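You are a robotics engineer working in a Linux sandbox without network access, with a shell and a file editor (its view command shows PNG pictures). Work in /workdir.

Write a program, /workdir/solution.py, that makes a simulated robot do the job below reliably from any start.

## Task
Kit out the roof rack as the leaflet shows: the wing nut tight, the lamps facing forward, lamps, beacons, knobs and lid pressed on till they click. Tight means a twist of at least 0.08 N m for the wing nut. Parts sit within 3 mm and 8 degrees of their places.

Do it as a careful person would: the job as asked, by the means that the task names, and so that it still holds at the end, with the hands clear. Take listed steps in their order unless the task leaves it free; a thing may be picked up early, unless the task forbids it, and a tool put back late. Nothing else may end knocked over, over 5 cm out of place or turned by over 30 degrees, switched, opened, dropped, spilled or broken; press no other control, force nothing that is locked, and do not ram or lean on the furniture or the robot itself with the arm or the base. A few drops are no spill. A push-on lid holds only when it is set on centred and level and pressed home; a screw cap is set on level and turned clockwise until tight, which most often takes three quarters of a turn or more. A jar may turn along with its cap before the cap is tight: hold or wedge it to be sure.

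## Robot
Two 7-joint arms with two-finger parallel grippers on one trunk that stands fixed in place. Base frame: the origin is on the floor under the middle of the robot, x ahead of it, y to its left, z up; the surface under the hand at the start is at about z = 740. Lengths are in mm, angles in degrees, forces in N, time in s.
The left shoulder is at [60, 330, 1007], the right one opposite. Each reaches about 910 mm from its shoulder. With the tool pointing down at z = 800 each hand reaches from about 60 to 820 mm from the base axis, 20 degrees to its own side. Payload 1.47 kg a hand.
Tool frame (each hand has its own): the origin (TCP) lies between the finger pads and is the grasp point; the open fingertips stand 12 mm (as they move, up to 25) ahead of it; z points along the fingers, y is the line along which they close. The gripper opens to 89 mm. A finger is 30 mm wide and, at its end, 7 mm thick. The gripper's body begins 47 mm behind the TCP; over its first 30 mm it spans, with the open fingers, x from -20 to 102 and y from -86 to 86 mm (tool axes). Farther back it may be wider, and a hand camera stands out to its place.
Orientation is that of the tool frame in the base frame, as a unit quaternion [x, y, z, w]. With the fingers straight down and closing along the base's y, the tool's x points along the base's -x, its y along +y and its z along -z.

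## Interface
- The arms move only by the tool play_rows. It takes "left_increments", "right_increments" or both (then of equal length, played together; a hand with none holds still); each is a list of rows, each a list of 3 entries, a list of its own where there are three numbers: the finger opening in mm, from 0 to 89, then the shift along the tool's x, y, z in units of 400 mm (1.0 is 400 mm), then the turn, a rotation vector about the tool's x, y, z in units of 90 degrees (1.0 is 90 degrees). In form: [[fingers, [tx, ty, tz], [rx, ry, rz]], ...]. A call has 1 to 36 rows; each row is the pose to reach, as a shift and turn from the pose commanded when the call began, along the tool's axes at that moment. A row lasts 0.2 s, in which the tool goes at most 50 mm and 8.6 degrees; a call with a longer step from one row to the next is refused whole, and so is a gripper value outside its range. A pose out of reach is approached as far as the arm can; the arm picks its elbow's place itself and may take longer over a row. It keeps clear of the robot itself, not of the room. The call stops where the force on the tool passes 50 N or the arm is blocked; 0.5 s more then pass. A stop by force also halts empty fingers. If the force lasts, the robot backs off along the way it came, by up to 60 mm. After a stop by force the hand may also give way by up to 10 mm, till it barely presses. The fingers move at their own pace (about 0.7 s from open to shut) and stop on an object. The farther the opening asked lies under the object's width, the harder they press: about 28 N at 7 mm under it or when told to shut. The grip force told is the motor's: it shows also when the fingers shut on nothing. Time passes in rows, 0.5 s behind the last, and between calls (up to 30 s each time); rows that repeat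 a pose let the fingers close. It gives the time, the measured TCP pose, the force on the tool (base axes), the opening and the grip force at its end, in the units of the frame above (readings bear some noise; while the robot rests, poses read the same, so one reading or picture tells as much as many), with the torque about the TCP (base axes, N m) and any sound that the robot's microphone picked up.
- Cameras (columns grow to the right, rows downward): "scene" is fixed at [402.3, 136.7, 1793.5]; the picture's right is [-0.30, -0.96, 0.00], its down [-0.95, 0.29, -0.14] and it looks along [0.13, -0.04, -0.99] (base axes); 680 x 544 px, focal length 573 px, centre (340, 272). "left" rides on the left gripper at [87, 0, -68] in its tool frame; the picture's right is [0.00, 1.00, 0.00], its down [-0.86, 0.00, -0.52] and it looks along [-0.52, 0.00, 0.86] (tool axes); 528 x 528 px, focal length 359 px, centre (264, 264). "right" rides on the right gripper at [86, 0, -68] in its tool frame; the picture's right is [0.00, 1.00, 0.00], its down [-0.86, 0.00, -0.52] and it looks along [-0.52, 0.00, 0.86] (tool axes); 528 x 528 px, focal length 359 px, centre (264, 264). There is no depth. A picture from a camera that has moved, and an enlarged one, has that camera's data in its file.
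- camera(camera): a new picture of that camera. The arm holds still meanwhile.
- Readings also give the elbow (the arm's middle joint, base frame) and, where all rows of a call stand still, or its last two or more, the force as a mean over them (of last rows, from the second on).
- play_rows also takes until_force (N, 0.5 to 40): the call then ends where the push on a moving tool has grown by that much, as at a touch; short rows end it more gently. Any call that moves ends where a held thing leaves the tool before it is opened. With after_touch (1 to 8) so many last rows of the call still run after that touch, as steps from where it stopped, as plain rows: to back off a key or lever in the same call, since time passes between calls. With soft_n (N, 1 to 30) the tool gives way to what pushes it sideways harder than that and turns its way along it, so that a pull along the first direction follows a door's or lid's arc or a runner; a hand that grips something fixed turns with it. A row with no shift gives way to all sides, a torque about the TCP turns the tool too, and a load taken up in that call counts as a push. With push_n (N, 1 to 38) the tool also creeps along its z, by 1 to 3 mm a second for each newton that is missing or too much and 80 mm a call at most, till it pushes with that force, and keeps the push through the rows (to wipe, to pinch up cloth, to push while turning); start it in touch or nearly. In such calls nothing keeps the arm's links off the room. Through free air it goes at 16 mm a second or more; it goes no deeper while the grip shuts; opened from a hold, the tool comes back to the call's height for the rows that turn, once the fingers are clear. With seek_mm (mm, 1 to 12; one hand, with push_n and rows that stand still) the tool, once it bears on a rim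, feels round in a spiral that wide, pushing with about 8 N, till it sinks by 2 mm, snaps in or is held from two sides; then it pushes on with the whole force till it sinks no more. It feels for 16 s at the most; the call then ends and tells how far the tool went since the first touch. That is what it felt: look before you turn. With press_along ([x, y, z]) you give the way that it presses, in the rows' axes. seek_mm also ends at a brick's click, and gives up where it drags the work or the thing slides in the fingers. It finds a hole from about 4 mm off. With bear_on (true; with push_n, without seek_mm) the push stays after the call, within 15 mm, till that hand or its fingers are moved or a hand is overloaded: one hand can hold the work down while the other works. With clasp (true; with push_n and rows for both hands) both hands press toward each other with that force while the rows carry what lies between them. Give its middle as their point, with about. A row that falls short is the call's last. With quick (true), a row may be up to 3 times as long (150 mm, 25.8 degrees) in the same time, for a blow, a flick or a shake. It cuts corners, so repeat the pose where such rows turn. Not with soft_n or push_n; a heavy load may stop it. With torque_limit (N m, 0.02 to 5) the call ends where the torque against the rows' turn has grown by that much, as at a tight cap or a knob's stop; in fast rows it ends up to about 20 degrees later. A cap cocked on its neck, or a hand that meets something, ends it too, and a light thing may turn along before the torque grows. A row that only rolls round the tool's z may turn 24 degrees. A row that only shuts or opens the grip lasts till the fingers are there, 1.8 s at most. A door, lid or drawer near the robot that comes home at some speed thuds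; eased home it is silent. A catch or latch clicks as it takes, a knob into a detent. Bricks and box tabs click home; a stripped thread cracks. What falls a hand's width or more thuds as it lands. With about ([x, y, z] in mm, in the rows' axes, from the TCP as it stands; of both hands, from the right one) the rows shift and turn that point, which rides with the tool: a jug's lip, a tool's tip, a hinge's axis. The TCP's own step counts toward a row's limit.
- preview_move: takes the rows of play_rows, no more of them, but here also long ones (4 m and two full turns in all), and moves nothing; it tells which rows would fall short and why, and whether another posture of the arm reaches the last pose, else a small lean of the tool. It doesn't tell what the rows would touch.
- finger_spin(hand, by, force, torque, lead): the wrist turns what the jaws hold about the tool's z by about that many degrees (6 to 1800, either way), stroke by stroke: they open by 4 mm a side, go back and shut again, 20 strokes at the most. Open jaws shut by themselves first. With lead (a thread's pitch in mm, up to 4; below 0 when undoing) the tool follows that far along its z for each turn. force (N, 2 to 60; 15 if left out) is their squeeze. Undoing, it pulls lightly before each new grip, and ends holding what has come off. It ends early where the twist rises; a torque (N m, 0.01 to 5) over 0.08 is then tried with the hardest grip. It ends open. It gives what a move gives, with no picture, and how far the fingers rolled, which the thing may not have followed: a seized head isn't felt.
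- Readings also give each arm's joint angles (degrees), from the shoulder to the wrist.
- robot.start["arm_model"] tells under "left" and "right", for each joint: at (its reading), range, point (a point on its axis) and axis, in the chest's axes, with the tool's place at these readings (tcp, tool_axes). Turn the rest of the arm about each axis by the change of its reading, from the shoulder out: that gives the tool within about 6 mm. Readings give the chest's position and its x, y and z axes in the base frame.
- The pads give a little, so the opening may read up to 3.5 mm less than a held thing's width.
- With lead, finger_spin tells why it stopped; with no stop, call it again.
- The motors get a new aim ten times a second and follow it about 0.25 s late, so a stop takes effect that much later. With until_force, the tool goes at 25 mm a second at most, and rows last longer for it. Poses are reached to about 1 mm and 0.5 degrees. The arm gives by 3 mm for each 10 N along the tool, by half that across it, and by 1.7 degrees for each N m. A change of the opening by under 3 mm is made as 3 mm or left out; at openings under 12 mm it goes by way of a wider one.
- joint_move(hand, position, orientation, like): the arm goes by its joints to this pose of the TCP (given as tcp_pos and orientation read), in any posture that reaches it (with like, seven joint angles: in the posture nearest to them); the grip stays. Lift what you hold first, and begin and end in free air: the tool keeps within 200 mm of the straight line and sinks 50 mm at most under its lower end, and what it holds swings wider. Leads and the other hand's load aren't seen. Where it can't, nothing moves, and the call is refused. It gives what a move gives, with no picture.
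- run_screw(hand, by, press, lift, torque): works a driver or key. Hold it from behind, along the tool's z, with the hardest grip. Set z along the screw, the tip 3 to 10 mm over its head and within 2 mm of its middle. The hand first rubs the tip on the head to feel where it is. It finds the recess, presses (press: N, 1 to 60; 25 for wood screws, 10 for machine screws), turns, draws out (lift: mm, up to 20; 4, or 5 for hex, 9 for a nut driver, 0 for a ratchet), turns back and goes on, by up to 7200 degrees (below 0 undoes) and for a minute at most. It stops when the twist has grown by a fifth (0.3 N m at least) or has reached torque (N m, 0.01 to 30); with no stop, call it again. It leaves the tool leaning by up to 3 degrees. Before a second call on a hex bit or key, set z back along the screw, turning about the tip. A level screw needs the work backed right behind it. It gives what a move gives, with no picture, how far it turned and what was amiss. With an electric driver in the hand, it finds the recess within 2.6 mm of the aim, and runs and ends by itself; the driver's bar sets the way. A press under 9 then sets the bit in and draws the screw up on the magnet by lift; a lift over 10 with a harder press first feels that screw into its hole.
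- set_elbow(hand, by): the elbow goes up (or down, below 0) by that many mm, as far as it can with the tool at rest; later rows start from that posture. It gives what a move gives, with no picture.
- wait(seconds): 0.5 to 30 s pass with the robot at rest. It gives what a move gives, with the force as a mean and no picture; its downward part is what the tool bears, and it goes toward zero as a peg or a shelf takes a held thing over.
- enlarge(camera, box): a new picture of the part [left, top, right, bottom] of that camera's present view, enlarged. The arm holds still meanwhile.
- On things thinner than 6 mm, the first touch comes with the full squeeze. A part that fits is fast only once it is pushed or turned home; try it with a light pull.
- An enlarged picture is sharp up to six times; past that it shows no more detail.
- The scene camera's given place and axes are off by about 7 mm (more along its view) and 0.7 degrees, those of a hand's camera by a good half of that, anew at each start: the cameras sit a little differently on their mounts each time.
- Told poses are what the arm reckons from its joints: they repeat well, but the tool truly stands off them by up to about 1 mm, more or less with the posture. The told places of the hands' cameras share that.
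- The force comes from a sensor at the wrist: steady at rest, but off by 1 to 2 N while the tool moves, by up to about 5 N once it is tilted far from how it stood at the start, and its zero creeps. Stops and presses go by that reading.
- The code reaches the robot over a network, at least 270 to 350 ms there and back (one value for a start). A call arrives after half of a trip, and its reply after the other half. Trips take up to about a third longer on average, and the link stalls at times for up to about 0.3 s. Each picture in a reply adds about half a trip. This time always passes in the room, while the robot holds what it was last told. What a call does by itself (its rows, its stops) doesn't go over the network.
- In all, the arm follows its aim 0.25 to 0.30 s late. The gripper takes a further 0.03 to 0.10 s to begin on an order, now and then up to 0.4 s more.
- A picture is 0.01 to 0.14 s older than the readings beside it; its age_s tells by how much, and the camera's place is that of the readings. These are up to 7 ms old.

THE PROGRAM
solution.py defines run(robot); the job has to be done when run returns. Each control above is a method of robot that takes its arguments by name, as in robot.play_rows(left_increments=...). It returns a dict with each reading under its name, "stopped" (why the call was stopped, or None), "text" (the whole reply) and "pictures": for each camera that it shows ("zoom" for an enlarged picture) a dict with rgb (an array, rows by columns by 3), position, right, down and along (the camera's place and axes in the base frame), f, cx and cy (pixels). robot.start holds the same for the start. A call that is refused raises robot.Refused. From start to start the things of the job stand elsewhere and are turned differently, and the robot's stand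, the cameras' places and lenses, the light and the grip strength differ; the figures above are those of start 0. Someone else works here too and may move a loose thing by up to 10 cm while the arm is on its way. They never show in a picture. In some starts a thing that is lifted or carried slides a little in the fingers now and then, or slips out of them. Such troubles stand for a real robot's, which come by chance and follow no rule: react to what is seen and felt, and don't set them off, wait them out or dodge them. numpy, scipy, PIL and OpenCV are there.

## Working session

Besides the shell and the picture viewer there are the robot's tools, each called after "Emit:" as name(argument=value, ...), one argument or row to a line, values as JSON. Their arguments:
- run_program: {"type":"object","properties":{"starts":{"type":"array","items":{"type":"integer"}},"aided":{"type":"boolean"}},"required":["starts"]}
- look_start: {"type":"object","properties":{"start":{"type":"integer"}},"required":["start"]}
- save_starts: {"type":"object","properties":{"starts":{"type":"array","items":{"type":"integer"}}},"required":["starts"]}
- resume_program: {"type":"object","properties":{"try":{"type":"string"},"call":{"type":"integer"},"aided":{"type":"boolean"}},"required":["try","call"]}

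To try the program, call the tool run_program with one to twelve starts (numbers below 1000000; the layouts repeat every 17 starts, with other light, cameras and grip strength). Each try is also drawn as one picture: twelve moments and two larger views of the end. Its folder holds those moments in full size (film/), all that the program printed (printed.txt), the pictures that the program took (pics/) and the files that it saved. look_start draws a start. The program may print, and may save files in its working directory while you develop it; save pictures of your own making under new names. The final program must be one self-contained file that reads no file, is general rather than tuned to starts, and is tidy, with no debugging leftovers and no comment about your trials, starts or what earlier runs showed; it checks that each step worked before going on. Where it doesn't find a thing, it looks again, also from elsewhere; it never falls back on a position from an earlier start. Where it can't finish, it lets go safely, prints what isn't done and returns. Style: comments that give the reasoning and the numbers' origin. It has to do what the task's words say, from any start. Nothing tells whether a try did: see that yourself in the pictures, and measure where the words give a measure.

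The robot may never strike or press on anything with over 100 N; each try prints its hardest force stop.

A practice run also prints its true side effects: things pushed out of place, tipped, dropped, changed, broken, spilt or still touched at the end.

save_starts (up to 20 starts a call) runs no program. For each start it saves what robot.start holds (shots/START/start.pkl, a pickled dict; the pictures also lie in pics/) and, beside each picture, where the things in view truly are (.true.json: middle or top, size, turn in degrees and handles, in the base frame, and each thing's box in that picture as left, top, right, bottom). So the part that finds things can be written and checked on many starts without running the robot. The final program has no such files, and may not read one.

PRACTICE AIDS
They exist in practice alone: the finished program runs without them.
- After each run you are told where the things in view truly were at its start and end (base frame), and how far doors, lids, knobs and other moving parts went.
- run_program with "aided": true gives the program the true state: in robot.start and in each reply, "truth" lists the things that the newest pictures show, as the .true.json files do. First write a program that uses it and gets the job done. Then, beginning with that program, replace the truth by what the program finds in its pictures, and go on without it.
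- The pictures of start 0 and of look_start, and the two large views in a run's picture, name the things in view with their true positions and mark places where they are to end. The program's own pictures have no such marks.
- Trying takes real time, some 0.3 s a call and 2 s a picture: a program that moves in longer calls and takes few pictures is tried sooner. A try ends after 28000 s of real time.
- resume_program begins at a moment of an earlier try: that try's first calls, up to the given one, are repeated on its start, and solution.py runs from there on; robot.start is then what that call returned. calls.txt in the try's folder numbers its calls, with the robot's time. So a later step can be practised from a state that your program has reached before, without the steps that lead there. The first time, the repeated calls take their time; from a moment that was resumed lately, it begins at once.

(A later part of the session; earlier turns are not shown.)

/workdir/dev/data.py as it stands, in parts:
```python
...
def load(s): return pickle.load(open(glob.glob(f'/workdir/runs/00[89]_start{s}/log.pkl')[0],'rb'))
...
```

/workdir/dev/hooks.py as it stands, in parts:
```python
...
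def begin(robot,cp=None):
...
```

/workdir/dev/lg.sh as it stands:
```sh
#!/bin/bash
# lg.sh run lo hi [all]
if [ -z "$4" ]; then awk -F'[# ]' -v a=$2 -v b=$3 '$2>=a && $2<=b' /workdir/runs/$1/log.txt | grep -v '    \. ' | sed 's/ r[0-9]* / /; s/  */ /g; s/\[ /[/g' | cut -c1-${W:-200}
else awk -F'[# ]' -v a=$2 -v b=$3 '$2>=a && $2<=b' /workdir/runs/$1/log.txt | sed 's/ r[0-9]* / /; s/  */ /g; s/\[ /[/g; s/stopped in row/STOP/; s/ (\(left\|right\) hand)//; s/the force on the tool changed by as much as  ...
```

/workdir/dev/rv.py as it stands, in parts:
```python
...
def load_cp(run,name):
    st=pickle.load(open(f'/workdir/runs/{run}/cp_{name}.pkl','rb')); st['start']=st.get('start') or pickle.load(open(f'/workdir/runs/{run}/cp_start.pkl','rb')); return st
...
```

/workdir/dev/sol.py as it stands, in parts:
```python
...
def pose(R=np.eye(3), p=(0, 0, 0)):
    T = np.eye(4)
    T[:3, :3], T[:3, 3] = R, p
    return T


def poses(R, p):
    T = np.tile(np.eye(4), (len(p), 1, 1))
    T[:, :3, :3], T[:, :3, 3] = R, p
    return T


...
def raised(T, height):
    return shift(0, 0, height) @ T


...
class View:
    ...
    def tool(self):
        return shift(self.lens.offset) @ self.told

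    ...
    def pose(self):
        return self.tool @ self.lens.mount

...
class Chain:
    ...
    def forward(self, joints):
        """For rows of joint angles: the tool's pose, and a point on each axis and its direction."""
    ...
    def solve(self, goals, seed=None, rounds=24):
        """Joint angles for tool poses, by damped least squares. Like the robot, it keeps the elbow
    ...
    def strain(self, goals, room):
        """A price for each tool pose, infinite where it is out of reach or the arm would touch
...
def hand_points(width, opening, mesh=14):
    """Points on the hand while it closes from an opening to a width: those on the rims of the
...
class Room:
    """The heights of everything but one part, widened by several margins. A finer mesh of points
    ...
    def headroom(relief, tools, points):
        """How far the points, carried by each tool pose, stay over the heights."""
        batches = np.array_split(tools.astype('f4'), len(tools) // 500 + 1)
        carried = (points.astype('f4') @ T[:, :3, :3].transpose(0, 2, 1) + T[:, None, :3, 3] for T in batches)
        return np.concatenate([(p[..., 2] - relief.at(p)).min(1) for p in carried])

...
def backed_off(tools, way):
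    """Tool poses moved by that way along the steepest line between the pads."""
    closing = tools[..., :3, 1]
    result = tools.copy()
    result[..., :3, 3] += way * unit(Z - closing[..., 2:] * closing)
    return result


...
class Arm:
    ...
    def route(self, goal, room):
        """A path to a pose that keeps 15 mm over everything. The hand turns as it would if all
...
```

```bash
cd /workdir; W=230 dev/lg.sh 022_start4 368 392 a; cat dev/rv.py; cat dev/plan.py
```

```text
#369 t847 . r [523.9 121.3 850. ] tilt [-0.3 -0. ] gap 88.8 0.1 F [-1.1 0.3 0.9] M [-0.03, -0.17, 0.0] 
#370 t847 look beacon [368, 370] [515.49 117.34 760.24] tilt 0.0 yaw -5 c0.98 e0.87 ('beacon', [0.5, -0.7, 0.2], 0, 151.0)
#370 t847 home? beacon [-271.66 74.16 -33.9 0. 0. -3.58]
#370 t847 move beacon left 14.77 15.5 True [516.38 118.6 783.33 -146.85 -76.09 -32.56] [786.39 35.01 817.24 170.5 -24.93 37.8 ]
#371 t856 . r [270.7 -511.4 1045.9] tilt [-0.1 0.2] gap 88.8 0.0 F [-1.3 -0.1 0.6] M [0.02, -0.19, -0.01] 
#372 t860 . l [517.4 119.3 820.6] tilt [14. 19.8] gap 88.4 0.1 F [0.3 0.2 -0.3] M [-0.05, 0.03, 0.0] 
#373 t860 hover beacon [373] [515.6 118.17 760.23] tilt 0.1 yaw -125 c0.99 e0.88 [0.11 0.83 -0.02 -0.06 0.04 0.03] ('beacon', [0.6, 0.2, 0.2], 0, 151.0)
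#374 t863 . l [516.3 119. 809.7] tilt [14. 19.8] gap 21.8 0.0 F [0.5 0.1 -0.6] M [-0.02, 0.05, 0.01] 
#375 t866 . l [516.4 118.4 783.2] tilt [13.7 19.9] gap 21.8 0.1 F [0.4 0.1 -0.4] M [-0.03, 0.04, 0.01] 
#376 t867 . l [516.3 118.6 783.2] tilt [14.2 19.7] gap 15.9 17.6 F [0.4 0.4 -0.4] M [-0.07, 0.03, 0.01] 
#377 t869 . l [517. 119.3 810.7] tilt [13.7 19.6] gap 15.9 17.4 F [0.6 0.3 -0.7] M [-0.04, 0.06, 0.0] 
#378 t871 . l [516.9 119.4 947. ] tilt [13.7 19.4] gap 15.9 18.0 F [0.2 -0.1 -0.4] M [-0.01, 0.01, 0.0] 
#379 t871 TROUBLE the left arm did not get there: it found no way there; nothing moved
#380 t873 . l [516.6 119.2 992.3] tilt [13.8 19.4] gap 15.9 18.1 F [0.5 0.1 -0.4] M [-0.03, 0.05, 0.01] 
#381 t874 . l [516.7 119.2 992.1] tilt [13.8 19.5] gap 15.9 18.1 F [0.6 0.4 -0.7] M [-0.06, 0.04, 0.01] 
#383 t876 . l [517. 119.1 1021.8] tilt [13.8 19.5] gap 15.9 18.3 F [0.6 0.4 -0.6] M [-0.05, 0.05, 0.01] 
#384 t878 . l [517. 118.9 1021.7] tilt [13.8 19.5] gap 88.4 0.0 F [0.5 0.5 -0.8] M [-0.06, 0.04, 0.0] heard: thud
#384 t878 TROUBLE the beacon slipped out of the fingers
#385 t880 . l [517. 118.6 1052.4] tilt [13.7 19.3] gap 88.4 0.0 F [0.4 0.2 -0.9] M [-0.01, 0.01, 0.0] 
#386 t882 . l [517. 117.9 1207.1] tilt [13.7 19.4] gap 88.4 0.0 F [0.7 0.4 -0.7] M [-0.05, 0.06, 0.02] 
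#387 t885 . l [508.8 214.7 1207.1] tilt [13.6 -6. ] gap 88.4 0.0 F [0.1 0.3 -0.7] M [-0.08, 0.0, -0.02] 
#388 t886 . l [507.7 215.3 1208.5] tilt [13.4 -6.6] gap 88.4 0.1 F [0.3 0.1 -0.8] M [-0.07, 0.02, -0.01] 
#390 t892 . l [401.3 81.3 1194.7] tilt [25.9 -12.2] gap 88.4 0.0 F [0.6 0.1 -0.9] M [-0.08, 0.01, -0.04] 
#392 t897 . l [463.1 71.3 836.1] tilt [-0.2 -0.1] gap 88.4 0.0 F [0.2 0.5 -1. ] M [-0.09, 0.04, 0.0] 
import sys,glob,pickle
exec(open('/workdir/dev/sol.py').read()); exec(open('/workdir/dev/hooks.py').read())
def note(*a): print(*a)
def view_of(run,call,cp=None):
    d=pickle.load(open(f'/workdir/runs/{run}/v/{call:04d}.pkl','rb')); lens=Lens(); lens.mount,lens.grey,lens.offset=d['mount'],d['grey'],d.get('offset',np.zeros(3))
    if cp: a=cp['arms'][d['side']=='right']; lens.mount,lens.grey=a['mount'],a['grey']; lens.offset=a.get('offset',np.zeros(3))
    v=View(dict(d['meta'],rgb=cv2.imdecode(d['png'],1)),lens,d['gap']); v.call=call; v.side=d['side']; v.truth=d['truth']; v.d=d; return v
def calls(run): return sorted(int(f[-8:-4]) for f in glob.glob(f'/workdir/runs/{run}/v/????.pkl'))
def load_cp(run,name):
    st=pickle.load(open(f'/workdir/runs/{run}/cp_{name}.pkl','rb')); st['start']=st.get('start') or pickle.load(open(f'/workdir/runs/{run}/cp_start.pkl','rb')); return st
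def trace(*a): pass
def event(run,call):
    f=glob.glob(f'/workdir/runs/{run}/v/{call:04d}_*.pkl')[0]; e=pickle.load(open(f,'rb')); sc=scene_from(e['state'])
    return e,sc,sc.parts[e['part']],[view_of(run,c) for c in e['views']]
def sheet(ims,cols,out='/workdir/view/a.png'):
    ims=list(ims)
    while len(ims)%cols: ims.append(np.zeros_like(ims[0]))
    cv2.imwrite(out,np.vstack([np.hstack(ims[i:i+cols]) for i in range(0,len(ims),cols)]))
PAL=dict(red=(0,0,255),orange=(0,128,255),yellow=(0,255,255),green=(0,255,0),teal=(200,200,0),blue=(255,0,0),black=(255,0,255),white=(255,255,255))
def classmap(sc,v):
    S=sc.colours(v); im=(v.rgb.mean(2,keepdims=True)*.5+np.zeros(3))
    for n,c in PAL.items():
        a=np.nan_to_num(S[n]).clip(0)[...,None]; im=im*(1-a)+a*np.array(c)
    im[np.isnan(S['black'])]*=[1,.6,.3]
    return im.astype('u1')

def refit(run,call):
    """repeats a logged fit with the present code; returns tag, found, overlay pictures"""
    e,sc,part,V=event(run,call); tag=e['tag']
    if tag=='look':
        spot=part.middle; f=Finder(sc,part,V,spot,least=0).best(part.pose); before=part.pose
    elif tag=='hover':
        before=e['before']; f=Finder(sc,part,V,moved(before,part.kind.shape.middle),least=0).confirm(before)
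    else:
        before=e['before']; v=V[0]; l=v.d['load']; v.load=Load(part,*l[1:])
        f=Finder(sc,part,V,moved(before,part.kind.shape.middle),least=0).in_hand(v.tool,inverse(v.tool)@before,-v.load.taken[2,:3])
    sh=part.kind.shape; tr=''
    if f is not None and V[-1].truth:
        t=min(V[-1].truth,key=lambda t:np.linalg.norm(moved(f.pose,sh.middle)-t.get('centre',[0,0,0]))); tr=(t['name'][-8:],(moved(f.pose,sh.middle)-t['centre']).round(1).tolist(),t.get('tilt'),t.get('yaw'))
    old=e['found']
    txt=f'{run} {call} {tag} {part.kind.name} '+('none' if f is None else f'tilt {angle_between(f.pose[:3,2],Z):.1f} yaw {yaw_of(f.pose):.0f} c{f.colour:.2f} e{f.edges:.2f} cr{credit(f):.2f} {tr} '+('was none' if old is None else f'moved {moved(f.pose,sh.middle)-moved(old[0],sh.middle)}'))
    ims=[cv2.resize(overlay(v,[(sh,before,(0,0,255))]+([(sh,f.pose,(0,255,0))] if f is not None else [])),(352,352),interpolation=cv2.INTER_AREA) for v in V]
    for im,v in zip(ims,V): cv2.putText(im,f'{v.call} {tag}',(4,16),0,.55,(255,255,0),2)
    return txt,f,ims
def events(run): return sorted(int(f.split('/')[-1][:4]) for f in glob.glob(f'/workdir/runs/{run}/v/????_*.pkl'))
from det import *
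class R: pass
def setup(s):
    V,T,o,sc=scene_of(s)
    for p,P in zip(sc.parts,pickle.load(open(f'/tmp/det{s}.pkl','rb'))): p.pose=P
    r=R(); r.start=pickle.load(open(f'/workdir/shots/{s%17}/start.pkl','rb'))
    return sc,[Arm(r,h) for h in('left','right')]
def land(sc,p,T):
    kind=p.kind; rest=kind.rest_near(T[2,:3]); sh=angle_between(rest,T[2,:3])
    P=about(moved(T,kind.shape.middle),swing(T[:3,:3]@rest,Z))@T; p.pose=shift(0,0,sc.ground.at(moved(P,kind.shape.middle))-moved(P,kind.shape.corners)[:,2].min())@P
    return f" {'up' if rest[2]==1 else 'lay'}{sh:.0f}]"
def simulate(sc,arms,k,p,verbose=True):
    step=STEPS[k]; kind=step.kind; goal=sc.rack@place_of(step); t0=time.time(); first=p.pose
    out=f'{k} {kind.name} {moved(inverse(sc.station),p.middle)[:2].round()} t{angle_between(p.pose[:3,2],Z):.0f}:'; n=0; worst=0
    for n in range(1,7):
        try: m,fin=Planner(sc,arms,p,[]).plan(goal)
        except Cornered:
            pl=Planner(sc,arms,p,[],True); m=pl.shift_aside(); sh=None if m and m.price<26 else pl.best_shove(); worst=99
            if sh and (not m or sh[0]<m.price):
                way=(sh[3]-sh[2])[:3,3]; out+=f' [shove {sh[0]:.0f}'+land(sc,p,shift(way-6*unit(way))@p.pose)
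            elif m: out+=f' [pinch {m.price:.0f}'+land(sc,p,m.end)
            else: out+=' STUCK'; break
            continue
        except Stuck as e: out+=' STUCK '+str(e); worst=999; break
        a,b=m.start@m.grip,m.end@m.grip; worst=max(worst,m.price)
        out+=f' [{m.arm.side[0]} {m.price:.0f} w{m.width:.0f} {angle_between(a[:3,2],-Z):.0f}>{angle_between(b[:3,2],-Z):.0f}'
        if fin: out+=']'; break
        out+=land(sc,p,m.end)
    p.pose=goal; p.place=place_of(step)
    return out+f' {time.time()-t0:.0f}s',n,worst
if __name__=='__main__':
  for s in map(int,sys.argv[1:]):
    sc,arms=setup(s); print('==',s,s%17,sc.rack[:2,3]); N=0; t1=time.time()
    for k,step in enumerate(STEPS):
        p=sorted([p for p in sc.parts if p.kind is step.kind and p.place is None],key=lambda p:0 if p.pose is None else -p.middle[0])[0]
        if p.pose is None: print(k,'missing'); p.place=place_of(step); p.pose=sc.rack@p.place; continue
        pickle.dump(([(q.pose,q.place) for q in sc.parts],sc.parts.index(p)),open(f'/tmp/case{s}_{k}.pkl','wb'))
        out,n,worst=simulate(sc,arms,k,p); N+=n
        if worst>58 or n>3: print(out,flush=True)
    print('moves',N,round(time.time()-t1),'s',flush=True)
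```

```bash
cd /workdir/dev; export OMP_NUM_THREADS=1 OPENBLAS_NUM_THREADS=1; cat > rt.py <<'E'
from rv import *
class R: pass
def job_of(run,name):
    r=R(); r.Refused=Exception; st=load_cp(run,name); r.start=st['start']
    return begin(r,f'/workdir/runs/{run}/cp_{name}.pkl')
def P6(v): return pose(Rotation.from_rotvec(v[3:],degrees=True).as_matrix(),v[:3])
if __name__=='__main__':
    job=job_of('022_start4','370'); arm=job.arms[0]; room=Room(job.scene)
    a=P6([517,119.3,810.7,-146.85,-76.09,-32.56]); b=raised(P6([786.39,35.01,817.24,170.5,-24.93,37.8]),18.3)
    for T in a,b:
        j,ok,_=arm.chain.solve(T[None]); print(np.degrees(j).round(),ok,arm.chain.strain(T[None],room))
    arm.tool=a; arm.joints=arm.chain.solve(a[None])[0][0]; arm.gap=15.9
    path,j=arm.route(b,room); print(path is None)
    print(np.degrees(arm.chain.low),np.degrees(arm.chain.high))
    end,reached,_=arm.chain.solve(b[None]); share=np.linspace(0,1,41)[:,None]; blend=arm.joints+share*(end-arm.joints)
    points=np.vstack([p[::3] for p in hand_points(16,89)]); line=a[:3,3]+share*(b[:3,3]-a[:3,3]); ease=arm.chain.shoulder*[1,.6,1]+[420,0,-60]
    for bow in 0,.3,.6,1:
        path=poses(arm.chain.forward(blend)[0][:,:3,:3],line+bow*np.sin(np.pi*share)*(ease-line)); path[0],path[-1]=a,b
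        lift=(15-room.headroom(room.roomy,path,points)).clip(0); print(lift.round()); lift=ndimage.maximum_filter1d(lift,5)
        height=path[:,2,3]+lift
        path[:,2,3]=np.minimum(np.maximum.accumulate(height),np.maximum.accumulate(height[::-1])[::-1])
        joints,fine,_=arm.chain.solve(path,blend); print(bow,fine*1,np.abs(np.diff(joints,axis=0)).max(1).round(1))
E
python rt.py
```

```text
Traceback (most recent call last):
  File "/workdir/dev/rt.py", line 8, in <module>
    job=job_of('022_start4','370'); arm=job.arms[0]; room=Room(job.scene)
  File "/workdir/dev/rt.py", line 4, in job_of
    r=R(); r.Refused=Exception; st=load_cp(run,name); r.start=st['start']
                                   ~~~~~~~^^^^^^^^^^
  File "/workdir/dev/rv.py", line 10, in load_cp
    st=pickle.load(open(f'/workdir/runs/{run}/cp_{name}.pkl','rb')); st['start']=st.get('start') or pickle.load(open(f'/workdir/runs/{run}/cp_start.pkl','rb')); return st
                   ~~~~^^^^^^^^^^^^^^^^^^^^^^^^^^^^^^^^^^^^^^^^^^^
FileNotFoundError: [Errno 2] No such file or directory: '/workdir/runs/022_start4/cp_370.pkl'
```

```bash
cd /workdir/dev; export OMP_NUM_THREADS=1 OPENBLAS_NUM_THREADS=1; ls ../runs/022_start4/*.pkl | tr '\n' ' '; n=$(ls ../runs/022_start4/ | grep -o 'cp_3[56][0-9]' | tail -1 | cut -c4-); echo $n; sed -i "s/'022_start4','370'/'022_start4','$n'/" rt.py; python rt.py
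```

```text
../runs/022_start4/cp_103.pkl ../runs/022_start4/cp_108.pkl ../runs/022_start4/cp_120.pkl ../runs/022_start4/cp_129.pkl ../runs/022_start4/cp_157.pkl ../runs/022_start4/cp_175.pkl ../runs/022_start4/cp_189.pkl ../runs/022_start4/cp_193.pkl ../runs/022_start4/cp_279.pkl ../runs/022_start4/cp_294.pkl ../runs/022_start4/cp_309.pkl ../runs/022_start4/cp_324.pkl ../runs/022_start4/cp_330.pkl ../runs/022_start4/cp_347.pkl ../runs/022_start4/cp_365.pkl ../runs/022_start4/cp_383.pkl ../runs/022_start4/cp_385.pkl ../runs/022_start4/cp_409.pkl ../runs/022_start4/cp_427.pkl ../runs/022_start4/cp_44.pkl ../runs/022_start4/cp_442.pkl ../runs/022_start4/cp_447.pkl ../runs/022_start4/cp_453.pkl ../runs/022_start4/cp_458.pkl ../runs/022_start4/cp_471.pkl ../runs/022_start4/cp_489.pkl ../runs/022_start4/cp_503.pkl ../runs/022_start4/cp_507.pkl ../runs/022_start4/cp_512.pkl ../runs/022_start4/cp_59.pkl ../runs/022_start4/cp_63.pkl ../runs/022_start4/cp_69.pkl ../runs/022_start4/cp_74.pkl ../runs/022_start4/cp_86.pkl ../runs/022_start4/cp_91.pkl ../runs/022_start4/cp_start.pkl 365
[[ 51.  21. -19. 121. -28.  41. 110.]] [ True] [0.]
[[ 31.  58. -14.  62.  14.  37.   0.]] [ True] [0.38]
False
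[-175. -116. -175.   26. -175.  -95. -175.] [175. 118. 175. 181. 175. 178. 175.]
[ 6.  5.  4.  4.  3.  7. 11. 13. 13. 13. 12. 11. 11. 10.  9.  9.  8.  7.  6.  6.  8. 14. 17. 19. 19. 18. 23. 22. 26. 28. 30. 29. 28. 28. 27. 27. 26. 20. 10.  9.  9.]
0 [1 1 1 1 1 1 1 1 1 1 1 1 1 1 1 1 1 1 1 1 1 1 1 1 1 1 1 1 1 1 1 1 1 1 1 1 1 1 1 1 1] [0.  0.  0.  0.1 0.  0.  0.  0.  0.  0.  0.  0.  0.  0.  0.  0.  0.  0.  0.1 0.1 0.1 0.  0.  0.1 0.  0.  0.  0.  0.  0.  0.  0.  0.  0.  0.  0.  0.  0.  0.  0. ]
[ 6.  2.  0.  0.  0.  0.  0.  0.  0.  0.  0.  0.  0.  0.  0.  0.  0.  0.  0.  0.  0.  0.  0.  0.  0.  0.  0.  0.  0.  0.  0.  0.  0.  0.  1.  3. 10. 18. 20.  8.  9.]
0.3 [1 1 1 1 1 1 1 1 1 1 1 1 1 1 1 1 1 1 1 1 1 1 1 1 1 1 1 1 1 1 1 1 1 1 1 1 1 1 1 1 1] [0.  0.  0.  0.  0.  0.  0.  0.  0.  0.  0.  0.  0.  0.  0.  0.  0.  0.  0.  0.  0.  0.  0.1 0.1 0.1 0.1 0.1 0.1 0.1 0.1 0.1 0.1 0.1 0.1 0.1 0.1 0.1 0.1 0.1 0.1]
[ 6.  0.  0.  0.  0.  0.  0.  0.  0.  0.  0.  0.  0.  0.  0.  0.  0.  0.  0.  0.  0.  0.  0.  0.  0.  0.  0.  0.  0.  0.  0.  0.  0.  0.  0.  0.  0.  0. 13. 19.  9.]
0.6 [1 1 1 1 1 1 1 1 1 1 1 1 1 1 1 1 1 1 1 1 1 1 1 1 1 1 1 1 1 1 1 1 1 1 1 1 1 1 1 1 1] [0.1 0.  0.  0.  0.  0.  0.  0.  0.  0.  0.  0.  0.  0.  0.  0.  0.  0.  0.  0.  0.  0.  0.  0.  0.1 0.1 0.1 0.1 0.1 0.1 0.1 0.1 0.1 0.1 0.1 0.1 0.1 0.1 0.1 0.2]
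[ 6.  0.  0.  0.  0.  0.  0.  0.  0.  0.  0.  0.  0.  0.  0.  0.  0.  0.  0.  0.  0.  0.  0.  0.  0.  0.  0.  0.  0.  0.  0.  0.  0.  0.  0.  0.  0.  0.  0. 16.  9.]
1 [1 1 1 1 1 1 1 1 1 1 1 1 1 1 1 1 1 1 1 1 1 1 1 1 1 1 1 1 1 1 1 1 1 1 1 1 1 1 1 1 1] [0.1 0.1 0.  0.  0.  0.  0.  0.  0.  0.  0.  0.  0.  0.  0.  0.  0.  0.  0.  0.  0.  0.  0.  0.  0.  0.  0.  0.1 0.1 0.1 0.1 0.1 0.1 0.1 0.1 0.1 0.1 0.2 0.2 0.2]
```

```bash
cd /workdir/dev; export OMP_NUM_THREADS=1 OPENBLAS_NUM_THREADS=1; cat > rt2.py <<'E'
from rt import *
job=job_of('022_start4','383'); arm=job.arms[0]; room=Room(job.scene)
print(np.degrees(arm.joints), arm.tool[:3,3], arm.load and six(arm.load.held), six(arm.load.taken))
print(six(arm.chain.forward(arm.joints[None])[0][0]), six(arm.tool))
for b in backed_off(arm.load.taken,40), raised(P6([786.39,35.01,817.24,170.5,-24.93,37.8]),18.3):
    a=arm.tool
    end,reached,_=arm.chain.solve(b[None]); share=np.linspace(0,1,41)[:,None]; blend=arm.joints+share*(end-arm.joints); print(np.degrees(end),reached)
    points=np.vstack([p[::3] for p in hand_points(16,89)]); line=a[:3,3]+share*(b[:3,3]-a[:3,3]); ease=arm.chain.shoulder*[1,.6,1]+[420,0,-60]
    for bow in 0,.6:
        path=poses(arm.chain.forward(blend)[0][:,:3,:3],line+bow*np.sin(np.pi*share)*(ease-line)); path[0],path[-1]=a,b
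        lift=(15-room.headroom(room.roomy,path,points)).clip(0); print(lift.round()); lift=ndimage.maximum_filter1d(lift,5)
        height=path[:,2,3]+lift
        path[:,2,3]=np.minimum(np.maximum.accumulate(height),np.maximum.accumulate(height[::-1])[::-1])
        joints,fine,_=arm.chain.solve(path,blend); print(bow,fine*1,np.abs(np.diff(joints,axis=0)).max(1).round(1))
E
python rt2.py; grep -n "joint angles" ../runs/022_start4/calls.txt | head -3; sed -n 370,385p ../runs/022_start4/calls.txt | cut -c1-200
```

```text
[-68.8 -22.4  93.5 107.5  -2.   66.9  81.2] [ 516.97  119.07 1021.82] [-14.98   0.    30.52   0.   155.     0.  ] [ 516.5   119.46  783.31 -146.87  -76.15  -32.47]
[ 516.09  119.18 1021.81 -147.14  -76.1   -31.92] [ 516.97  119.07 1021.82 -147.22  -75.99  -32.06]
[[ 50.97  19.29 -18.79 121.28 -28.17  43.06 109.22]] [ True]
[0. 0. 0. 0. 0. 0. 0. 0. 0. 0. 0. 0. 0. 0. 0. 0. 0. 0. 0. 0. 0. 0. 0. 0. 0. 0. 0. 0. 0. 0. 0. 0. 0. 0. 0. 0. 0. 0. 0. 0. 0.]
0 [1 1 1 1 1 1 1 1 1 1 1 1 1 1 1 1 1 1 1 1 1 1 1 1 1 1 1 1 1 1 1 1 1 1 1 1 1 1 1 1 1] [0.2 0.2 0.3 1.7 0.1 0.  0.  0.  0.  0.  0.  0.  0.  0.  0.  0.  0.  0.  0.  0.  0.  0.  0.  0.  0.  0.  0.  0.  0.  0.  0.  0.  0.  0.  0.  0.  0.  0.  0.  0. ]
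[0. 0. 0. 0. 0. 0. 0. 0. 0. 0. 0. 0. 0. 0. 0. 0. 0. 0. 0. 0. 0. 0. 0. 0. 0. 0. 0. 0. 0. 0. 0. 0. 0. 0. 0. 0. 0. 0. 0. 0. 0.]
0.6 [1 1 1 1 1 1 1 1 1 1 1 1 1 1 1 1 1 1 1 1 1 1 1 1 1 1 1 1 1 1 1 1 1 1 1 1 1 1 1 1 1] [0.3 0.3 1.6 0.1 0.  0.  0.  0.  0.  0.  0.  0.  0.  0.  0.  0.  0.  0.  0.  0.  0.  0.  0.  0.  0.  0.  0.  0.  0.  0.  0.  0.  0.  0.  0.  0.  0.  0.  0.  0. ]
[[ 31.11  57.72 -14.48  61.66  13.8   37.17   0.06]] [ True]
[0. 0. 0. 0. 0. 0. 0. 0. 0. 0. 0. 0. 0. 0. 0. 0. 0. 0. 0. 0. 0. 0. 0. 0. 0. 0. 0. 0. 0. 0. 0. 0. 0. 0. 0. 0. 0. 0. 0. 3. 9.]
0 [1 1 1 1 1 1 1 1 1 1 1 1 1 1 1 1 1 1 1 1 1 1 1 1 1 1 1 1 1 1 1 1 1 1 1 1 1 1 1 1 1] [0.2 0.3 1.7 0.1 0.1 0.1 0.1 0.1 0.1 0.1 0.1 0.1 0.1 0.1 0.1 0.1 0.1 0.1 0.1 0.  0.  0.  0.  0.  0.  0.  0.  0.  0.  0.  0.  0.  0.  0.  0.  0.  0.1 0.1 0.1 0.1]
[ 0.  0.  0.  0.  0.  0.  0.  0.  0.  0.  0.  0.  0.  0.  0.  0.  0.  0.  0.  0.  0.  0.  0.  0.  0.  0.  0.  0.  0.  0.  0.  0.  0.  0.  0.  0.  0.  0.  0. 12.  9.]
0.6 [1 1 1 1 1 1 1 1 1 1 1 1 1 1 1 1 1 1 1 1 1 1 1 1 1 1 1 1 1 1 1 1 1 1 1 1 1 1 1 1 1] [0.3 1.5 0.3 0.1 0.1 0.1 0.1 0.1 0.1 0.1 0.1 0.1 0.1 0.1 0.1 0.1 0.1 0.1 0.1 0.1 0.  0.  0.  0.  0.  0.  0.  0.  0.  0.  0.1 0.1 0.1 0.1 0.1 0.1 0.1 0.1 0.1 0.2]
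370 846.9 s enlarge
371 855.6 s play_rows
372 859.9 s play_rows
373 860.2 s enlarge
374 863.4 s play_rows
375 865.5 s play_rows
376 867.0 s play_rows
377 868.7 s play_rows
378 870.6 s play_rows
379 873.0 s play_rows
380 874.1 s play_rows
381 876.1 s play_rows
382 878.1 s play_rows
383 879.8 s play_rows
384 881.9 s play_rows
385 885.3 s joint_move
```

```bash
cd /workdir/dev; export OMP_NUM_THREADS=1 OPENBLAS_NUM_THREADS=1; python - <<'E'
import pickle,glob,numpy as np
np.set_printoptions(suppress=True,linewidth=200)
n=0
for f in sorted(glob.glob('/workdir/runs/02[0-2]_*/cp_[0-9]*.pkl')+glob.glob('/workdir/runs/019_*/cp_[0-9]*.pkl')):
    st=pickle.load(open(f,'rb')); a=st['arms'][st['working']]; j=np.degrees(a['joints']); n+=1
    if j[1]<0 and a['tool'][2,3]<950 or abs(j[2]+20)>45: print(f[14:],a['side'],j.round(),a['tool'][:3,3].round())
print(n)
E
grep -c joint_move ../runs/022_*/calls.txt ../runs/019_*/calls.txt; grep -h "out of reach\|reach" ../runs/022_*/log.txt | cut -c1-300 | head
```

```text
019_start0/cp_127.pkl left [   8.   49.   30.   73.  -25.   64. -124.] [640.  21. 837.]
019_start0/cp_135.pkl left [   9.   49.   30.   72.  -25.   65. -124.] [642.  21. 833.]
019_start0/cp_144.pkl left [   9.   48.   29.   74.  -23.   64. -109.] [633.  19. 836.]
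019_start0/cp_167.pkl left [ -38.   56.   34.   89.   39.   66. -128.] [644. 257. 799.]
019_start0/cp_184.pkl left [ -37.   54.   34.   91.   37.   62. -126.] [644. 257. 798.]
019_start0/cp_46.pkl right [   7.   37.   45.   97.  -30.   58. -118.] [486.  70. 853.]
019_start1/cp_102.pkl left [ 12.  14.  28. 123.  -9.  45. 135.] [436.  26. 842.]
019_start1/cp_110.pkl left [ 13.  13.  26. 125.  -8.  43. 134.] [439.  31. 844.]
019_start1/cp_119.pkl left [  -2.   14.   42.  124.  -13.   46. -133.] [436.  31. 853.]
019_start1/cp_124.pkl left [  5.  11.  35. 118.  -8.  53.   4.] [445.  22. 893.]
019_start1/cp_145.pkl right [128. -48. -96. 130. -88.  73. -60.] [ 534. -217.  834.]
019_start1/cp_71.pkl left [ -27.   50.   55.   95.  -46.   60. -107.] [630. 172. 800.]
019_start1/cp_88.pkl left [-31.  29.  43. 123.  33.  17.  94.] [613. 188. 820.]
019_start2/cp_103.pkl left [  -0.   34.   41.  101.  -27.   55. -129.] [533.  10. 838.]
019_start2/cp_108.pkl left [   1.   41.   40.   92.  -24.   64. -133.] [536.  12. 826.]
019_start2/cp_117.pkl left [  -3.   35.   43.  102.  -29.   55. -128.] [531.  12. 837.]
019_start3/cp_47.pkl right [   2.   14.   38.  123.  -12.   46. -132.] [437. -30. 853.]
022_start11/cp_112.pkl left [-22.  31.  26. 110.  -9.  38. -54.] [625. 293. 799.]
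022_start11/cp_388.pkl left [  -4.   47.   32.   75.  -26.   65. -120.] [681. 136. 848.]
022_start11/cp_428.pkl right [  6.  52.  31.  74. -53.  86. -43.] [ 643. -184.  820.]
022_start11/cp_458.pkl right [  -4.   46.   66.  100.  -46.   66. -103.] [437.  89. 860.]
022_start11/cp_463.pkl right [ 12.  31.  44.  97. -24.  62.  24.] [445.  96. 892.]
022_start11/cp_66.pkl left [   2.   37.   27.   90.  -19.   57. -101.] [622.  96. 841.]
022_start11/cp_70.pkl left [   2.   38.   26.   92.  -20.   54. -100.] [622.  98. 823.]
022_start12/cp_150.pkl right [  6.  42.  48.  95. -35.  60. -25.] [487.  77. 840.]
022_start12/cp_155.pkl right [  5.  40.  48.  96. -34.  59. -26.] [485.  75. 843.]
022_start12/cp_166.pkl right [  -3.   48.   64.   93.  -46.   68. -110.] [486.  77. 861.]
022_start12/cp_171.pkl right [ 14.  34.  38.  90. -23.  64.  38.] [496.  81. 893.]
022_start12/cp_215.pkl right [-22.  27.  38. 123.  54.  16.  79.] [ 602. -150.  820.]
022_start12/cp_234.pkl right [  5.  33.  42. 103. -26.  54. -32.] [487.  39. 842.]
022_start12/cp_240.pkl right [  5.  32.  42. 104. -25.  54. -33.] [485.  36. 844.]
022_start12/cp_251.pkl right [  -7.   40.   58.  101.  -38.   62. -115.] [486.  40. 861.]
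022_start12/cp_256.pkl right [ 11.  28.  35.  98. -18.  60.  12.] [493.  46. 892.]
022_start12/cp_319.pkl right [ 10.  25.  30. 110. -16.  50. -41.] [485.   1. 842.]
022_start12/cp_324.pkl right [  9.  24.  31. 111. -15.  49. -43.] [484.  -1. 844.]
022_start3/cp_451.pkl left [-54.  58.  61. 105.  -1.  44.  84.] [624. 217. 820.]
022_start3/cp_465.pkl left [-32.  46.  80. 120. -53.  63. -18.] [438.  33. 841.]
022_start3/cp_470.pkl left [-34.  45.  80. 121. -51.  62. -19.] [439.  35. 846.]
022_start3/cp_80.pkl right [ 174.  -64. -129.   67.  -54.   56.   47.] [734. -44. 819.]
022_start4/cp_347.pkl left [-29.  35.  57. 118. -40.  48. -38.] [520. 122. 800.]
022_start4/cp_383.pkl left [-69. -22.  94. 108.  -2.  67.  81.] [ 517.  119. 1022.]
022_start4/cp_385.pkl left [-68. -22.  92. 103.  -2.  71.  80.] [ 517.  119. 1052.]
022_start4/cp_453.pkl left [  3.  41.  26.  84. -30.  30. -59.] [742.  43. 904.]
188
../runs/022_start11/calls.txt:0
../runs/022_start12/calls.txt:0
../runs/022_start3/calls.txt:2
../runs/022_start4/calls.txt:1
../runs/019_start0/calls.txt:0
../runs/019_start1/calls.txt:16
../runs/019_start2/calls.txt:0
../runs/019_start3/calls.txt:0
#452 t1035 r1730 TROUBLE no hand reaches the top of the beacon
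#453 t1040 r1734 === SKIPPED 6 no hand reaches the top of the beacon
```

```bash
cd /workdir/dev; export OMP_NUM_THREADS=1 OPENBLAS_NUM_THREADS=1; cat > jd.py <<'E'
from rt import *
job=job_of('022_start4','383')
rows=[]
for f in sorted(glob.glob('/workdir/runs/02[0-2]_*/cp_[0-9]*.pkl')+glob.glob('/workdir/runs/019_*/cp_[0-9]*.pkl')):
    st=pickle.load(open(f,'rb')); a=st['arms'][st['working']]; j=np.degrees(a['joints']); ch=job.arms[st['working']].chain
    m=np.degrees(ch.solve(a['tool'][None])[0][0]); d=a['tool'][:3,3]-ch.shoulder
    rows.append(np.r_[st['working'],np.degrees(np.arctan2(d[1],d[0]))*(1-2*st['working']),np.hypot(*d[:2]),j,m])
rows=np.array(rows); np.set_printoptions(precision=0,suppress=True,linewidth=200)
print(np.percentile(rows[:,5],[5,25,50,75,95]))
for r in rows[np.argsort(rows[:,1])][::6]: print(r[:3].round(),r[3:10].round(),r[10:].round())
E
python jd.py
```

```text
[-41. -14.   5.  21.  52.]
[  1. -48. 564.] [ 30.  28.  21. 103. -13.  51. 147.] [ 63.  27. -17. 103.   9.  51. 132.]
[  1. -46. 634.] [ 72.  54.  -9.  82. -64.  73. 132.] [ 80.  56. -22.  83. -55.  67. 129.]
[  0. -43. 680.] [ 48.  50.  10.  74. -54.  64. -68.] [ 67.  51. -20.  76. -29.  54. -78.]
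[  1. -43. 795.] [ 63.  64. -24.  65. -58.  32. 105.] [ 66.  65. -29.  66. -52.  30. 102.]
[  0. -41. 631.] [ 44.  40.  -3.  84.   2.  56. 130.] [ 54.  41. -16.  84.  13.  57. 124.]
[  0. -41. 562.] [  46.   24.   -6.  103.    4.   53. -142.] [  56.   25.  -17.  103.    9.   54. -145.]
[  1. -40. 562.] [ 60.  23. -23. 101.  11.  58.  -7.] [ 55.  22. -17. 101.   8.  57.  -5.]
[  1. -39. 480.] [  35.   11.    4.  124.   -1.   45. -141.] [  55.   11.  -17.  124.    5.   46. -145.]
[  1. -38. 550.] [ 21.  20.  19. 105.  -8.  56.   3.] [ 53.  20. -17. 105.   7.  56.  -7.]
[  1. -36. 601.] [ 53.  31. -21.  90.  12.  62. -12.] [ 49.  30. -17.  90.  10.  61. -10.]
[  0. -34. 568.] [  -3.   35.   43.  102.  -29.   55. -128.] [  48.   28.  -16.  103.   10.   51. -152.]
[  0. -31. 653.] [  37.   43.   -9.   76.    7.   62. -108.] [  42.   44.  -17.   75.   13.   62. -111.]
[  0. -31. 654.] [ 50.  46. -30.  73.  24.  66.   5.] [ 42.  44. -17.  74.  13.  65.  10.]
[  0. -30. 655.] [ 52.  47. -33.  73.  26.  67.   7.] [ 42.  44. -17.  73.  13.  64.  14.]
[  1. -30. 488.] [  0.  -4.  18. 125.  38.  55. -94.] [ 35.  -4. -16. 125.  36.  54. -92.]
[  0. -27. 683.] [ 34.  52. -12.  63.  11.  66.  22.] [ 37.  52. -17.  62.  14.  67.  21.]
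[  0. -27. 739.] [ 15.  54.  17.  66. -11.  47. -15.] [ 34.  54. -15.  65.  22.  49. -31.]
[  1. -26. 736.] [24. 63.  6. 40. -6. 72. 41.] [ 32.  63. -17.  40.  15.  72.  34.]
[  0. -26. 719.] [25. 50.  0. 66.  0. 53. -4.] [ 35.  52. -16.  66.  16.  54. -11.]
[  0. -25. 692.] [  14.   56.   22.   55.  -20.   72. -119.] [  34.   55.  -17.   55.   14.   72. -132.]
[  0. -25. 691.] [29. 54. -9. 55.  7. 71. 51.] [ 34.  55. -17.  55.  14.  72.  48.]
[  0. -25. 671.] [ 36.  34. -14.  90.  12.  42.  78.] [ 37.  34. -16.  90.  13.  42.  76.]
[  0. -23. 609.] [   2.   37.   27.   90.  -19.   57. -101.] [  36.   35.  -16.   91.   11.   56. -119.]
[  0. -23. 610.] [14. 33. 11. 89. -7. 58. 13.] [ 36.  34. -17.  89.  11.  59.   2.]
[  0. -22. 785.] [ 19.  57.   6.  61. -11.  37.  12.] [ 31.  58. -14.  61.  14.  38.  -0.]
[  1. -20. 664.] [ 40.  51. -32.  71.  27.  65. -98.] [ 31.  47. -16.  72.  14.  62. -92.]
[  1. -18. 572.] [ -5.  24.  22. 122.  55.  20.  83.] [ 24.  23. -10. 120.  70.  29.  75.]
[  1. -16. 523.] [ 35.  25. -20. 116.  12.  41. -22.] [ 31.  24. -16. 116.  10.  40. -21.]
[  1. -13. 487.] [128. -48. -96. 130. -88.  73. -60.] [ 40.  10. -20. 134. -50.  30. -76.]
[  0. -12. 593.] [13. 48. -8. 72. 18. 78. 30.] [ 18.  49. -16.  71.  24.  80.  27.]
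[  0.  -4. 566.] [-22.  31.  26. 110.  -9.  38. -54.] [ 15.  29. -15. 109.  23.  40. -75.]
[  0.  -2. 705.] [ -5.  40.   7.  98. -16.  13. -67.] [ 10.  40.  -8.  98.  15.  13. -89.]
```

```bash
cd /workdir; for r in 022_start3 022_start4; do grep -n "stroke\|twist\|home? wing" runs/$r/log.txt | sed 's/ r[0-9]* / /; s/  */ /g' | cut -c1-130 | awk 'NR<4 || /twist|stopped|home/' | head -24; done; n=$(grep "twist" runs/022_start3/log.txt | head -1 | cut -d' ' -f1 | tr -d '#'); W=200 dev/lg.sh 022_start3 $((n-8)) $((n+3)) a
```

```text
72:#75 t192 home? wing nut [ 105.52 -40.69 -45.69 -108.98 39.97 3.81]
87:#88 t240 home? wing nut [111.87 -35.24 -53.21 -85.13 29.76 -3.67]
106:#104 t280 home? wing nut [-122.09 -167.84 -44.11 89.91 4.67 4.67]
131:#130 t336 home? wing nut [ 38.66 198.2 -50.89 0. 0. 88.97]
158:#150 t376 home? wing nut [ 0.04 0.36 5.29 -0. 0. 0.35]
247:#226 t547 stroke 12 -0.05 stopped in row 7 (left hand): the torque grew by the amount asked; the commanded pose is now the mea
250:#228 t550 twist -0.06
257:#235 t560 home? wing nut [ 0.16 0.17 -0.69 0. 0. 0.28]
263:#240 t574 stroke 0 -0.13 stopped in row 5 (left hand): the torque grew by the amount asked; the commanded pose is now the meas
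266:#242 t577 twist -0.13
274:#249 t588 home? wing nut [ 0.17 0.31 -0.4 -0. 0. 0.3 ]
280:#254 t602 stroke 0 -0.1 stopped in row 5 (left hand): the torque grew by the amount asked; the commanded pose is now the measu
283:#256 t605 twist -0.12
291:#263 t616 home? wing nut [-0.07 0.25 -0.89 -0. -0. 0.34]
297:#268 t629 stroke 0 -0.1 stopped in row 5 (left hand): the torque grew by the amount asked; the commanded pose is now the measu
300:#270 t632 twist -0.09
308:#277 t643 home? wing nut [-0.1 0.37 -0.74 0. 0. 0.38]
314:#282 t656 stroke 0 -0.2 stopped in row 5 (left hand): the torque grew by the amount asked; the commanded pose is now the measu
317:#284 t659 twist -0.19
325:#291 t669 home? wing nut [ 0.11 0.28 -0.61 -0. -0. 0.35]
331:#296 t683 stroke 0 -0.16 stopped in row 5 (left hand): the torque grew by the amount asked; the commanded pose is now the meas
334:#298 t686 twist -0.16
342:#305 t696 home? wing nut [-0.03 0.25 -0.79 -0. -0. 0.31]
348:#310 t710 stroke 0 -0.19 stopped in row 5 (left hand): the torque grew by the amount asked; the commanded pose is now the meas
71:#74 t194 home? wing nut [116.09 196.29 -53.63 56.42 -50.75 -75.12]
92:#91 t231 home? wing nut [-203.1 118.25 -41.24 121.42 0.84 1.34]
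112:#108 t268 home? wing nut [-202.93 125. -41.25 121.45 -1.49 -0.16]
132:#125 t305 home? wing nut [-202.62 125.08 -40.98 121.45 -0.87 0.06]
150:#144 t353 home? wing nut [-132.14 108.33 -40.84 115.34 -43.7 -24.45]
170:#162 t397 home? wing nut [-202.54 126.33 -44.25 90. 0.06 0.06]
190:#180 t436 home? wing nut [-204.35 119.11 -50.93 -0. -0. 59. ]
216:#199 t469 home? wing nut [ 0.05 -0.08 5.6 -0. 0. 0.36]
305:#275 t639 stroke 12 -0.05 stopped in row 15 (right hand): the torque grew by the amount asked; the commanded pose is now the m
308:#277 t642 twist -0.08
316:#285 t656 home? wing nut [-0.09 0.05 -0.33 0. 0. 0.15]
322:#290 t671 stroke 0 -0.2 stopped in row 9 (right hand): the torque grew by the amount asked; the commanded pose is now the meas
325:#292 t674 twist -0.24
333:#300 t688 home? wing nut [ 0.47 -0.22 -0.42 0. -0. 0.14]
339:#305 t702 stroke 0 -0.25 stopped in row 9 (right hand): the torque grew by the amount asked; the commanded pose is now the mea
342:#307 t705 twist -0.18
350:#315 t719 home? wing nut [ 0.03 0.14 -0.23 0. -0. 0. ]
356:#320 t734 stroke 0 -0.18 stopped in row 9 (right hand): the torque grew by the amount asked; the commanded pose is now the mea
359:#322 t736 twist -0.19
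#220 t536 . l [623. -2.1 835.1] tilt [-0.4 0.1] gap 12.5 0.7 F [-0.2 0. 0. ] M [-0.04, -0.03, 0.03] 
#221 t538 . l [622.9 -2. 835.1] tilt [0.2 0.2] gap 12.5 0.6 F [0.3 0.6 -0.2] M [-0.01, -0.01, 0.03] 
#221 t538 stroke 11 -0.01 None
#222 t539 . l [622.9 -2. 835.1] tilt [0.2 0.2] gap 42.6 0.0 F [-0.1 0.1 0.1] M [-0.03, -0.03, 0.02] 
#223 t542 . l [622.8 -2.9 835.3] tilt [0.2 -0.2] gap 42.6 0.1 F [0. -0.1 0.2] M [0.0, -0.02, 0.01] 
#224 t543 . l [622.8 -0.9 834. ] tilt [0.1 -0.2] gap 42.6 0.0 F [-0.2 -0.1 0.2] M [0.01, -0.05, 0.02] 
#225 t544 . l [622.9 -1.2 834.3] tilt [0.2 -0.2] gap 12.5 0.3 F [0.1 -0.8 0.2] M [-0.01, -0.03, 0.02] 
#226 t547 . l [624.3 -2. 834.4] tilt [0.1 -0.2] gap 13.3 2.3 F [0.6 -0.6 0.2] M [-0.03, -0.02, 0.07] STOP 7: the torque grew by the amount asked 
#226 t547 stroke 12 -0.05 STOP 7: the torque grew by the amount asked; the commanded pose is now the measured one
#227 t548 . l [624.4 -2.1 834.5] tilt [0.1 -0.1] gap 13.3 1.3 F [0.4 -0.1 0.3] M [-0.04, -0.03, 0.08] 
#228 t550 . l [624.5 -2. 834.4] tilt [-0. -0.2] gap 12.2 0.0 F [0. 0.1 0.1] M [-0.01, -0.01, 0.02] 
#228 t550 twist -0.06
#229 t551 . l [624.5 -2. 834.5] tilt [0.1 -0.2] gap 42.2 0.1 F [0. 0.1 0.1] M [-0.01, -0.01, 0.02] 
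#230 t553 . l [624.4 -1.8 859.6] tilt [0.1 -0.2] gap 42.2 0.0 F [0. 0.1 0.1] M [-0.02, -0.01, 0.01] 
#231 t555 . l [633.8 -2.6 905. ] tilt [-0.1 0.1] gap 88.9 0.1 F [-0.2 -0.1 0.3] M [-0.01, -0.04, 0.02] 
```

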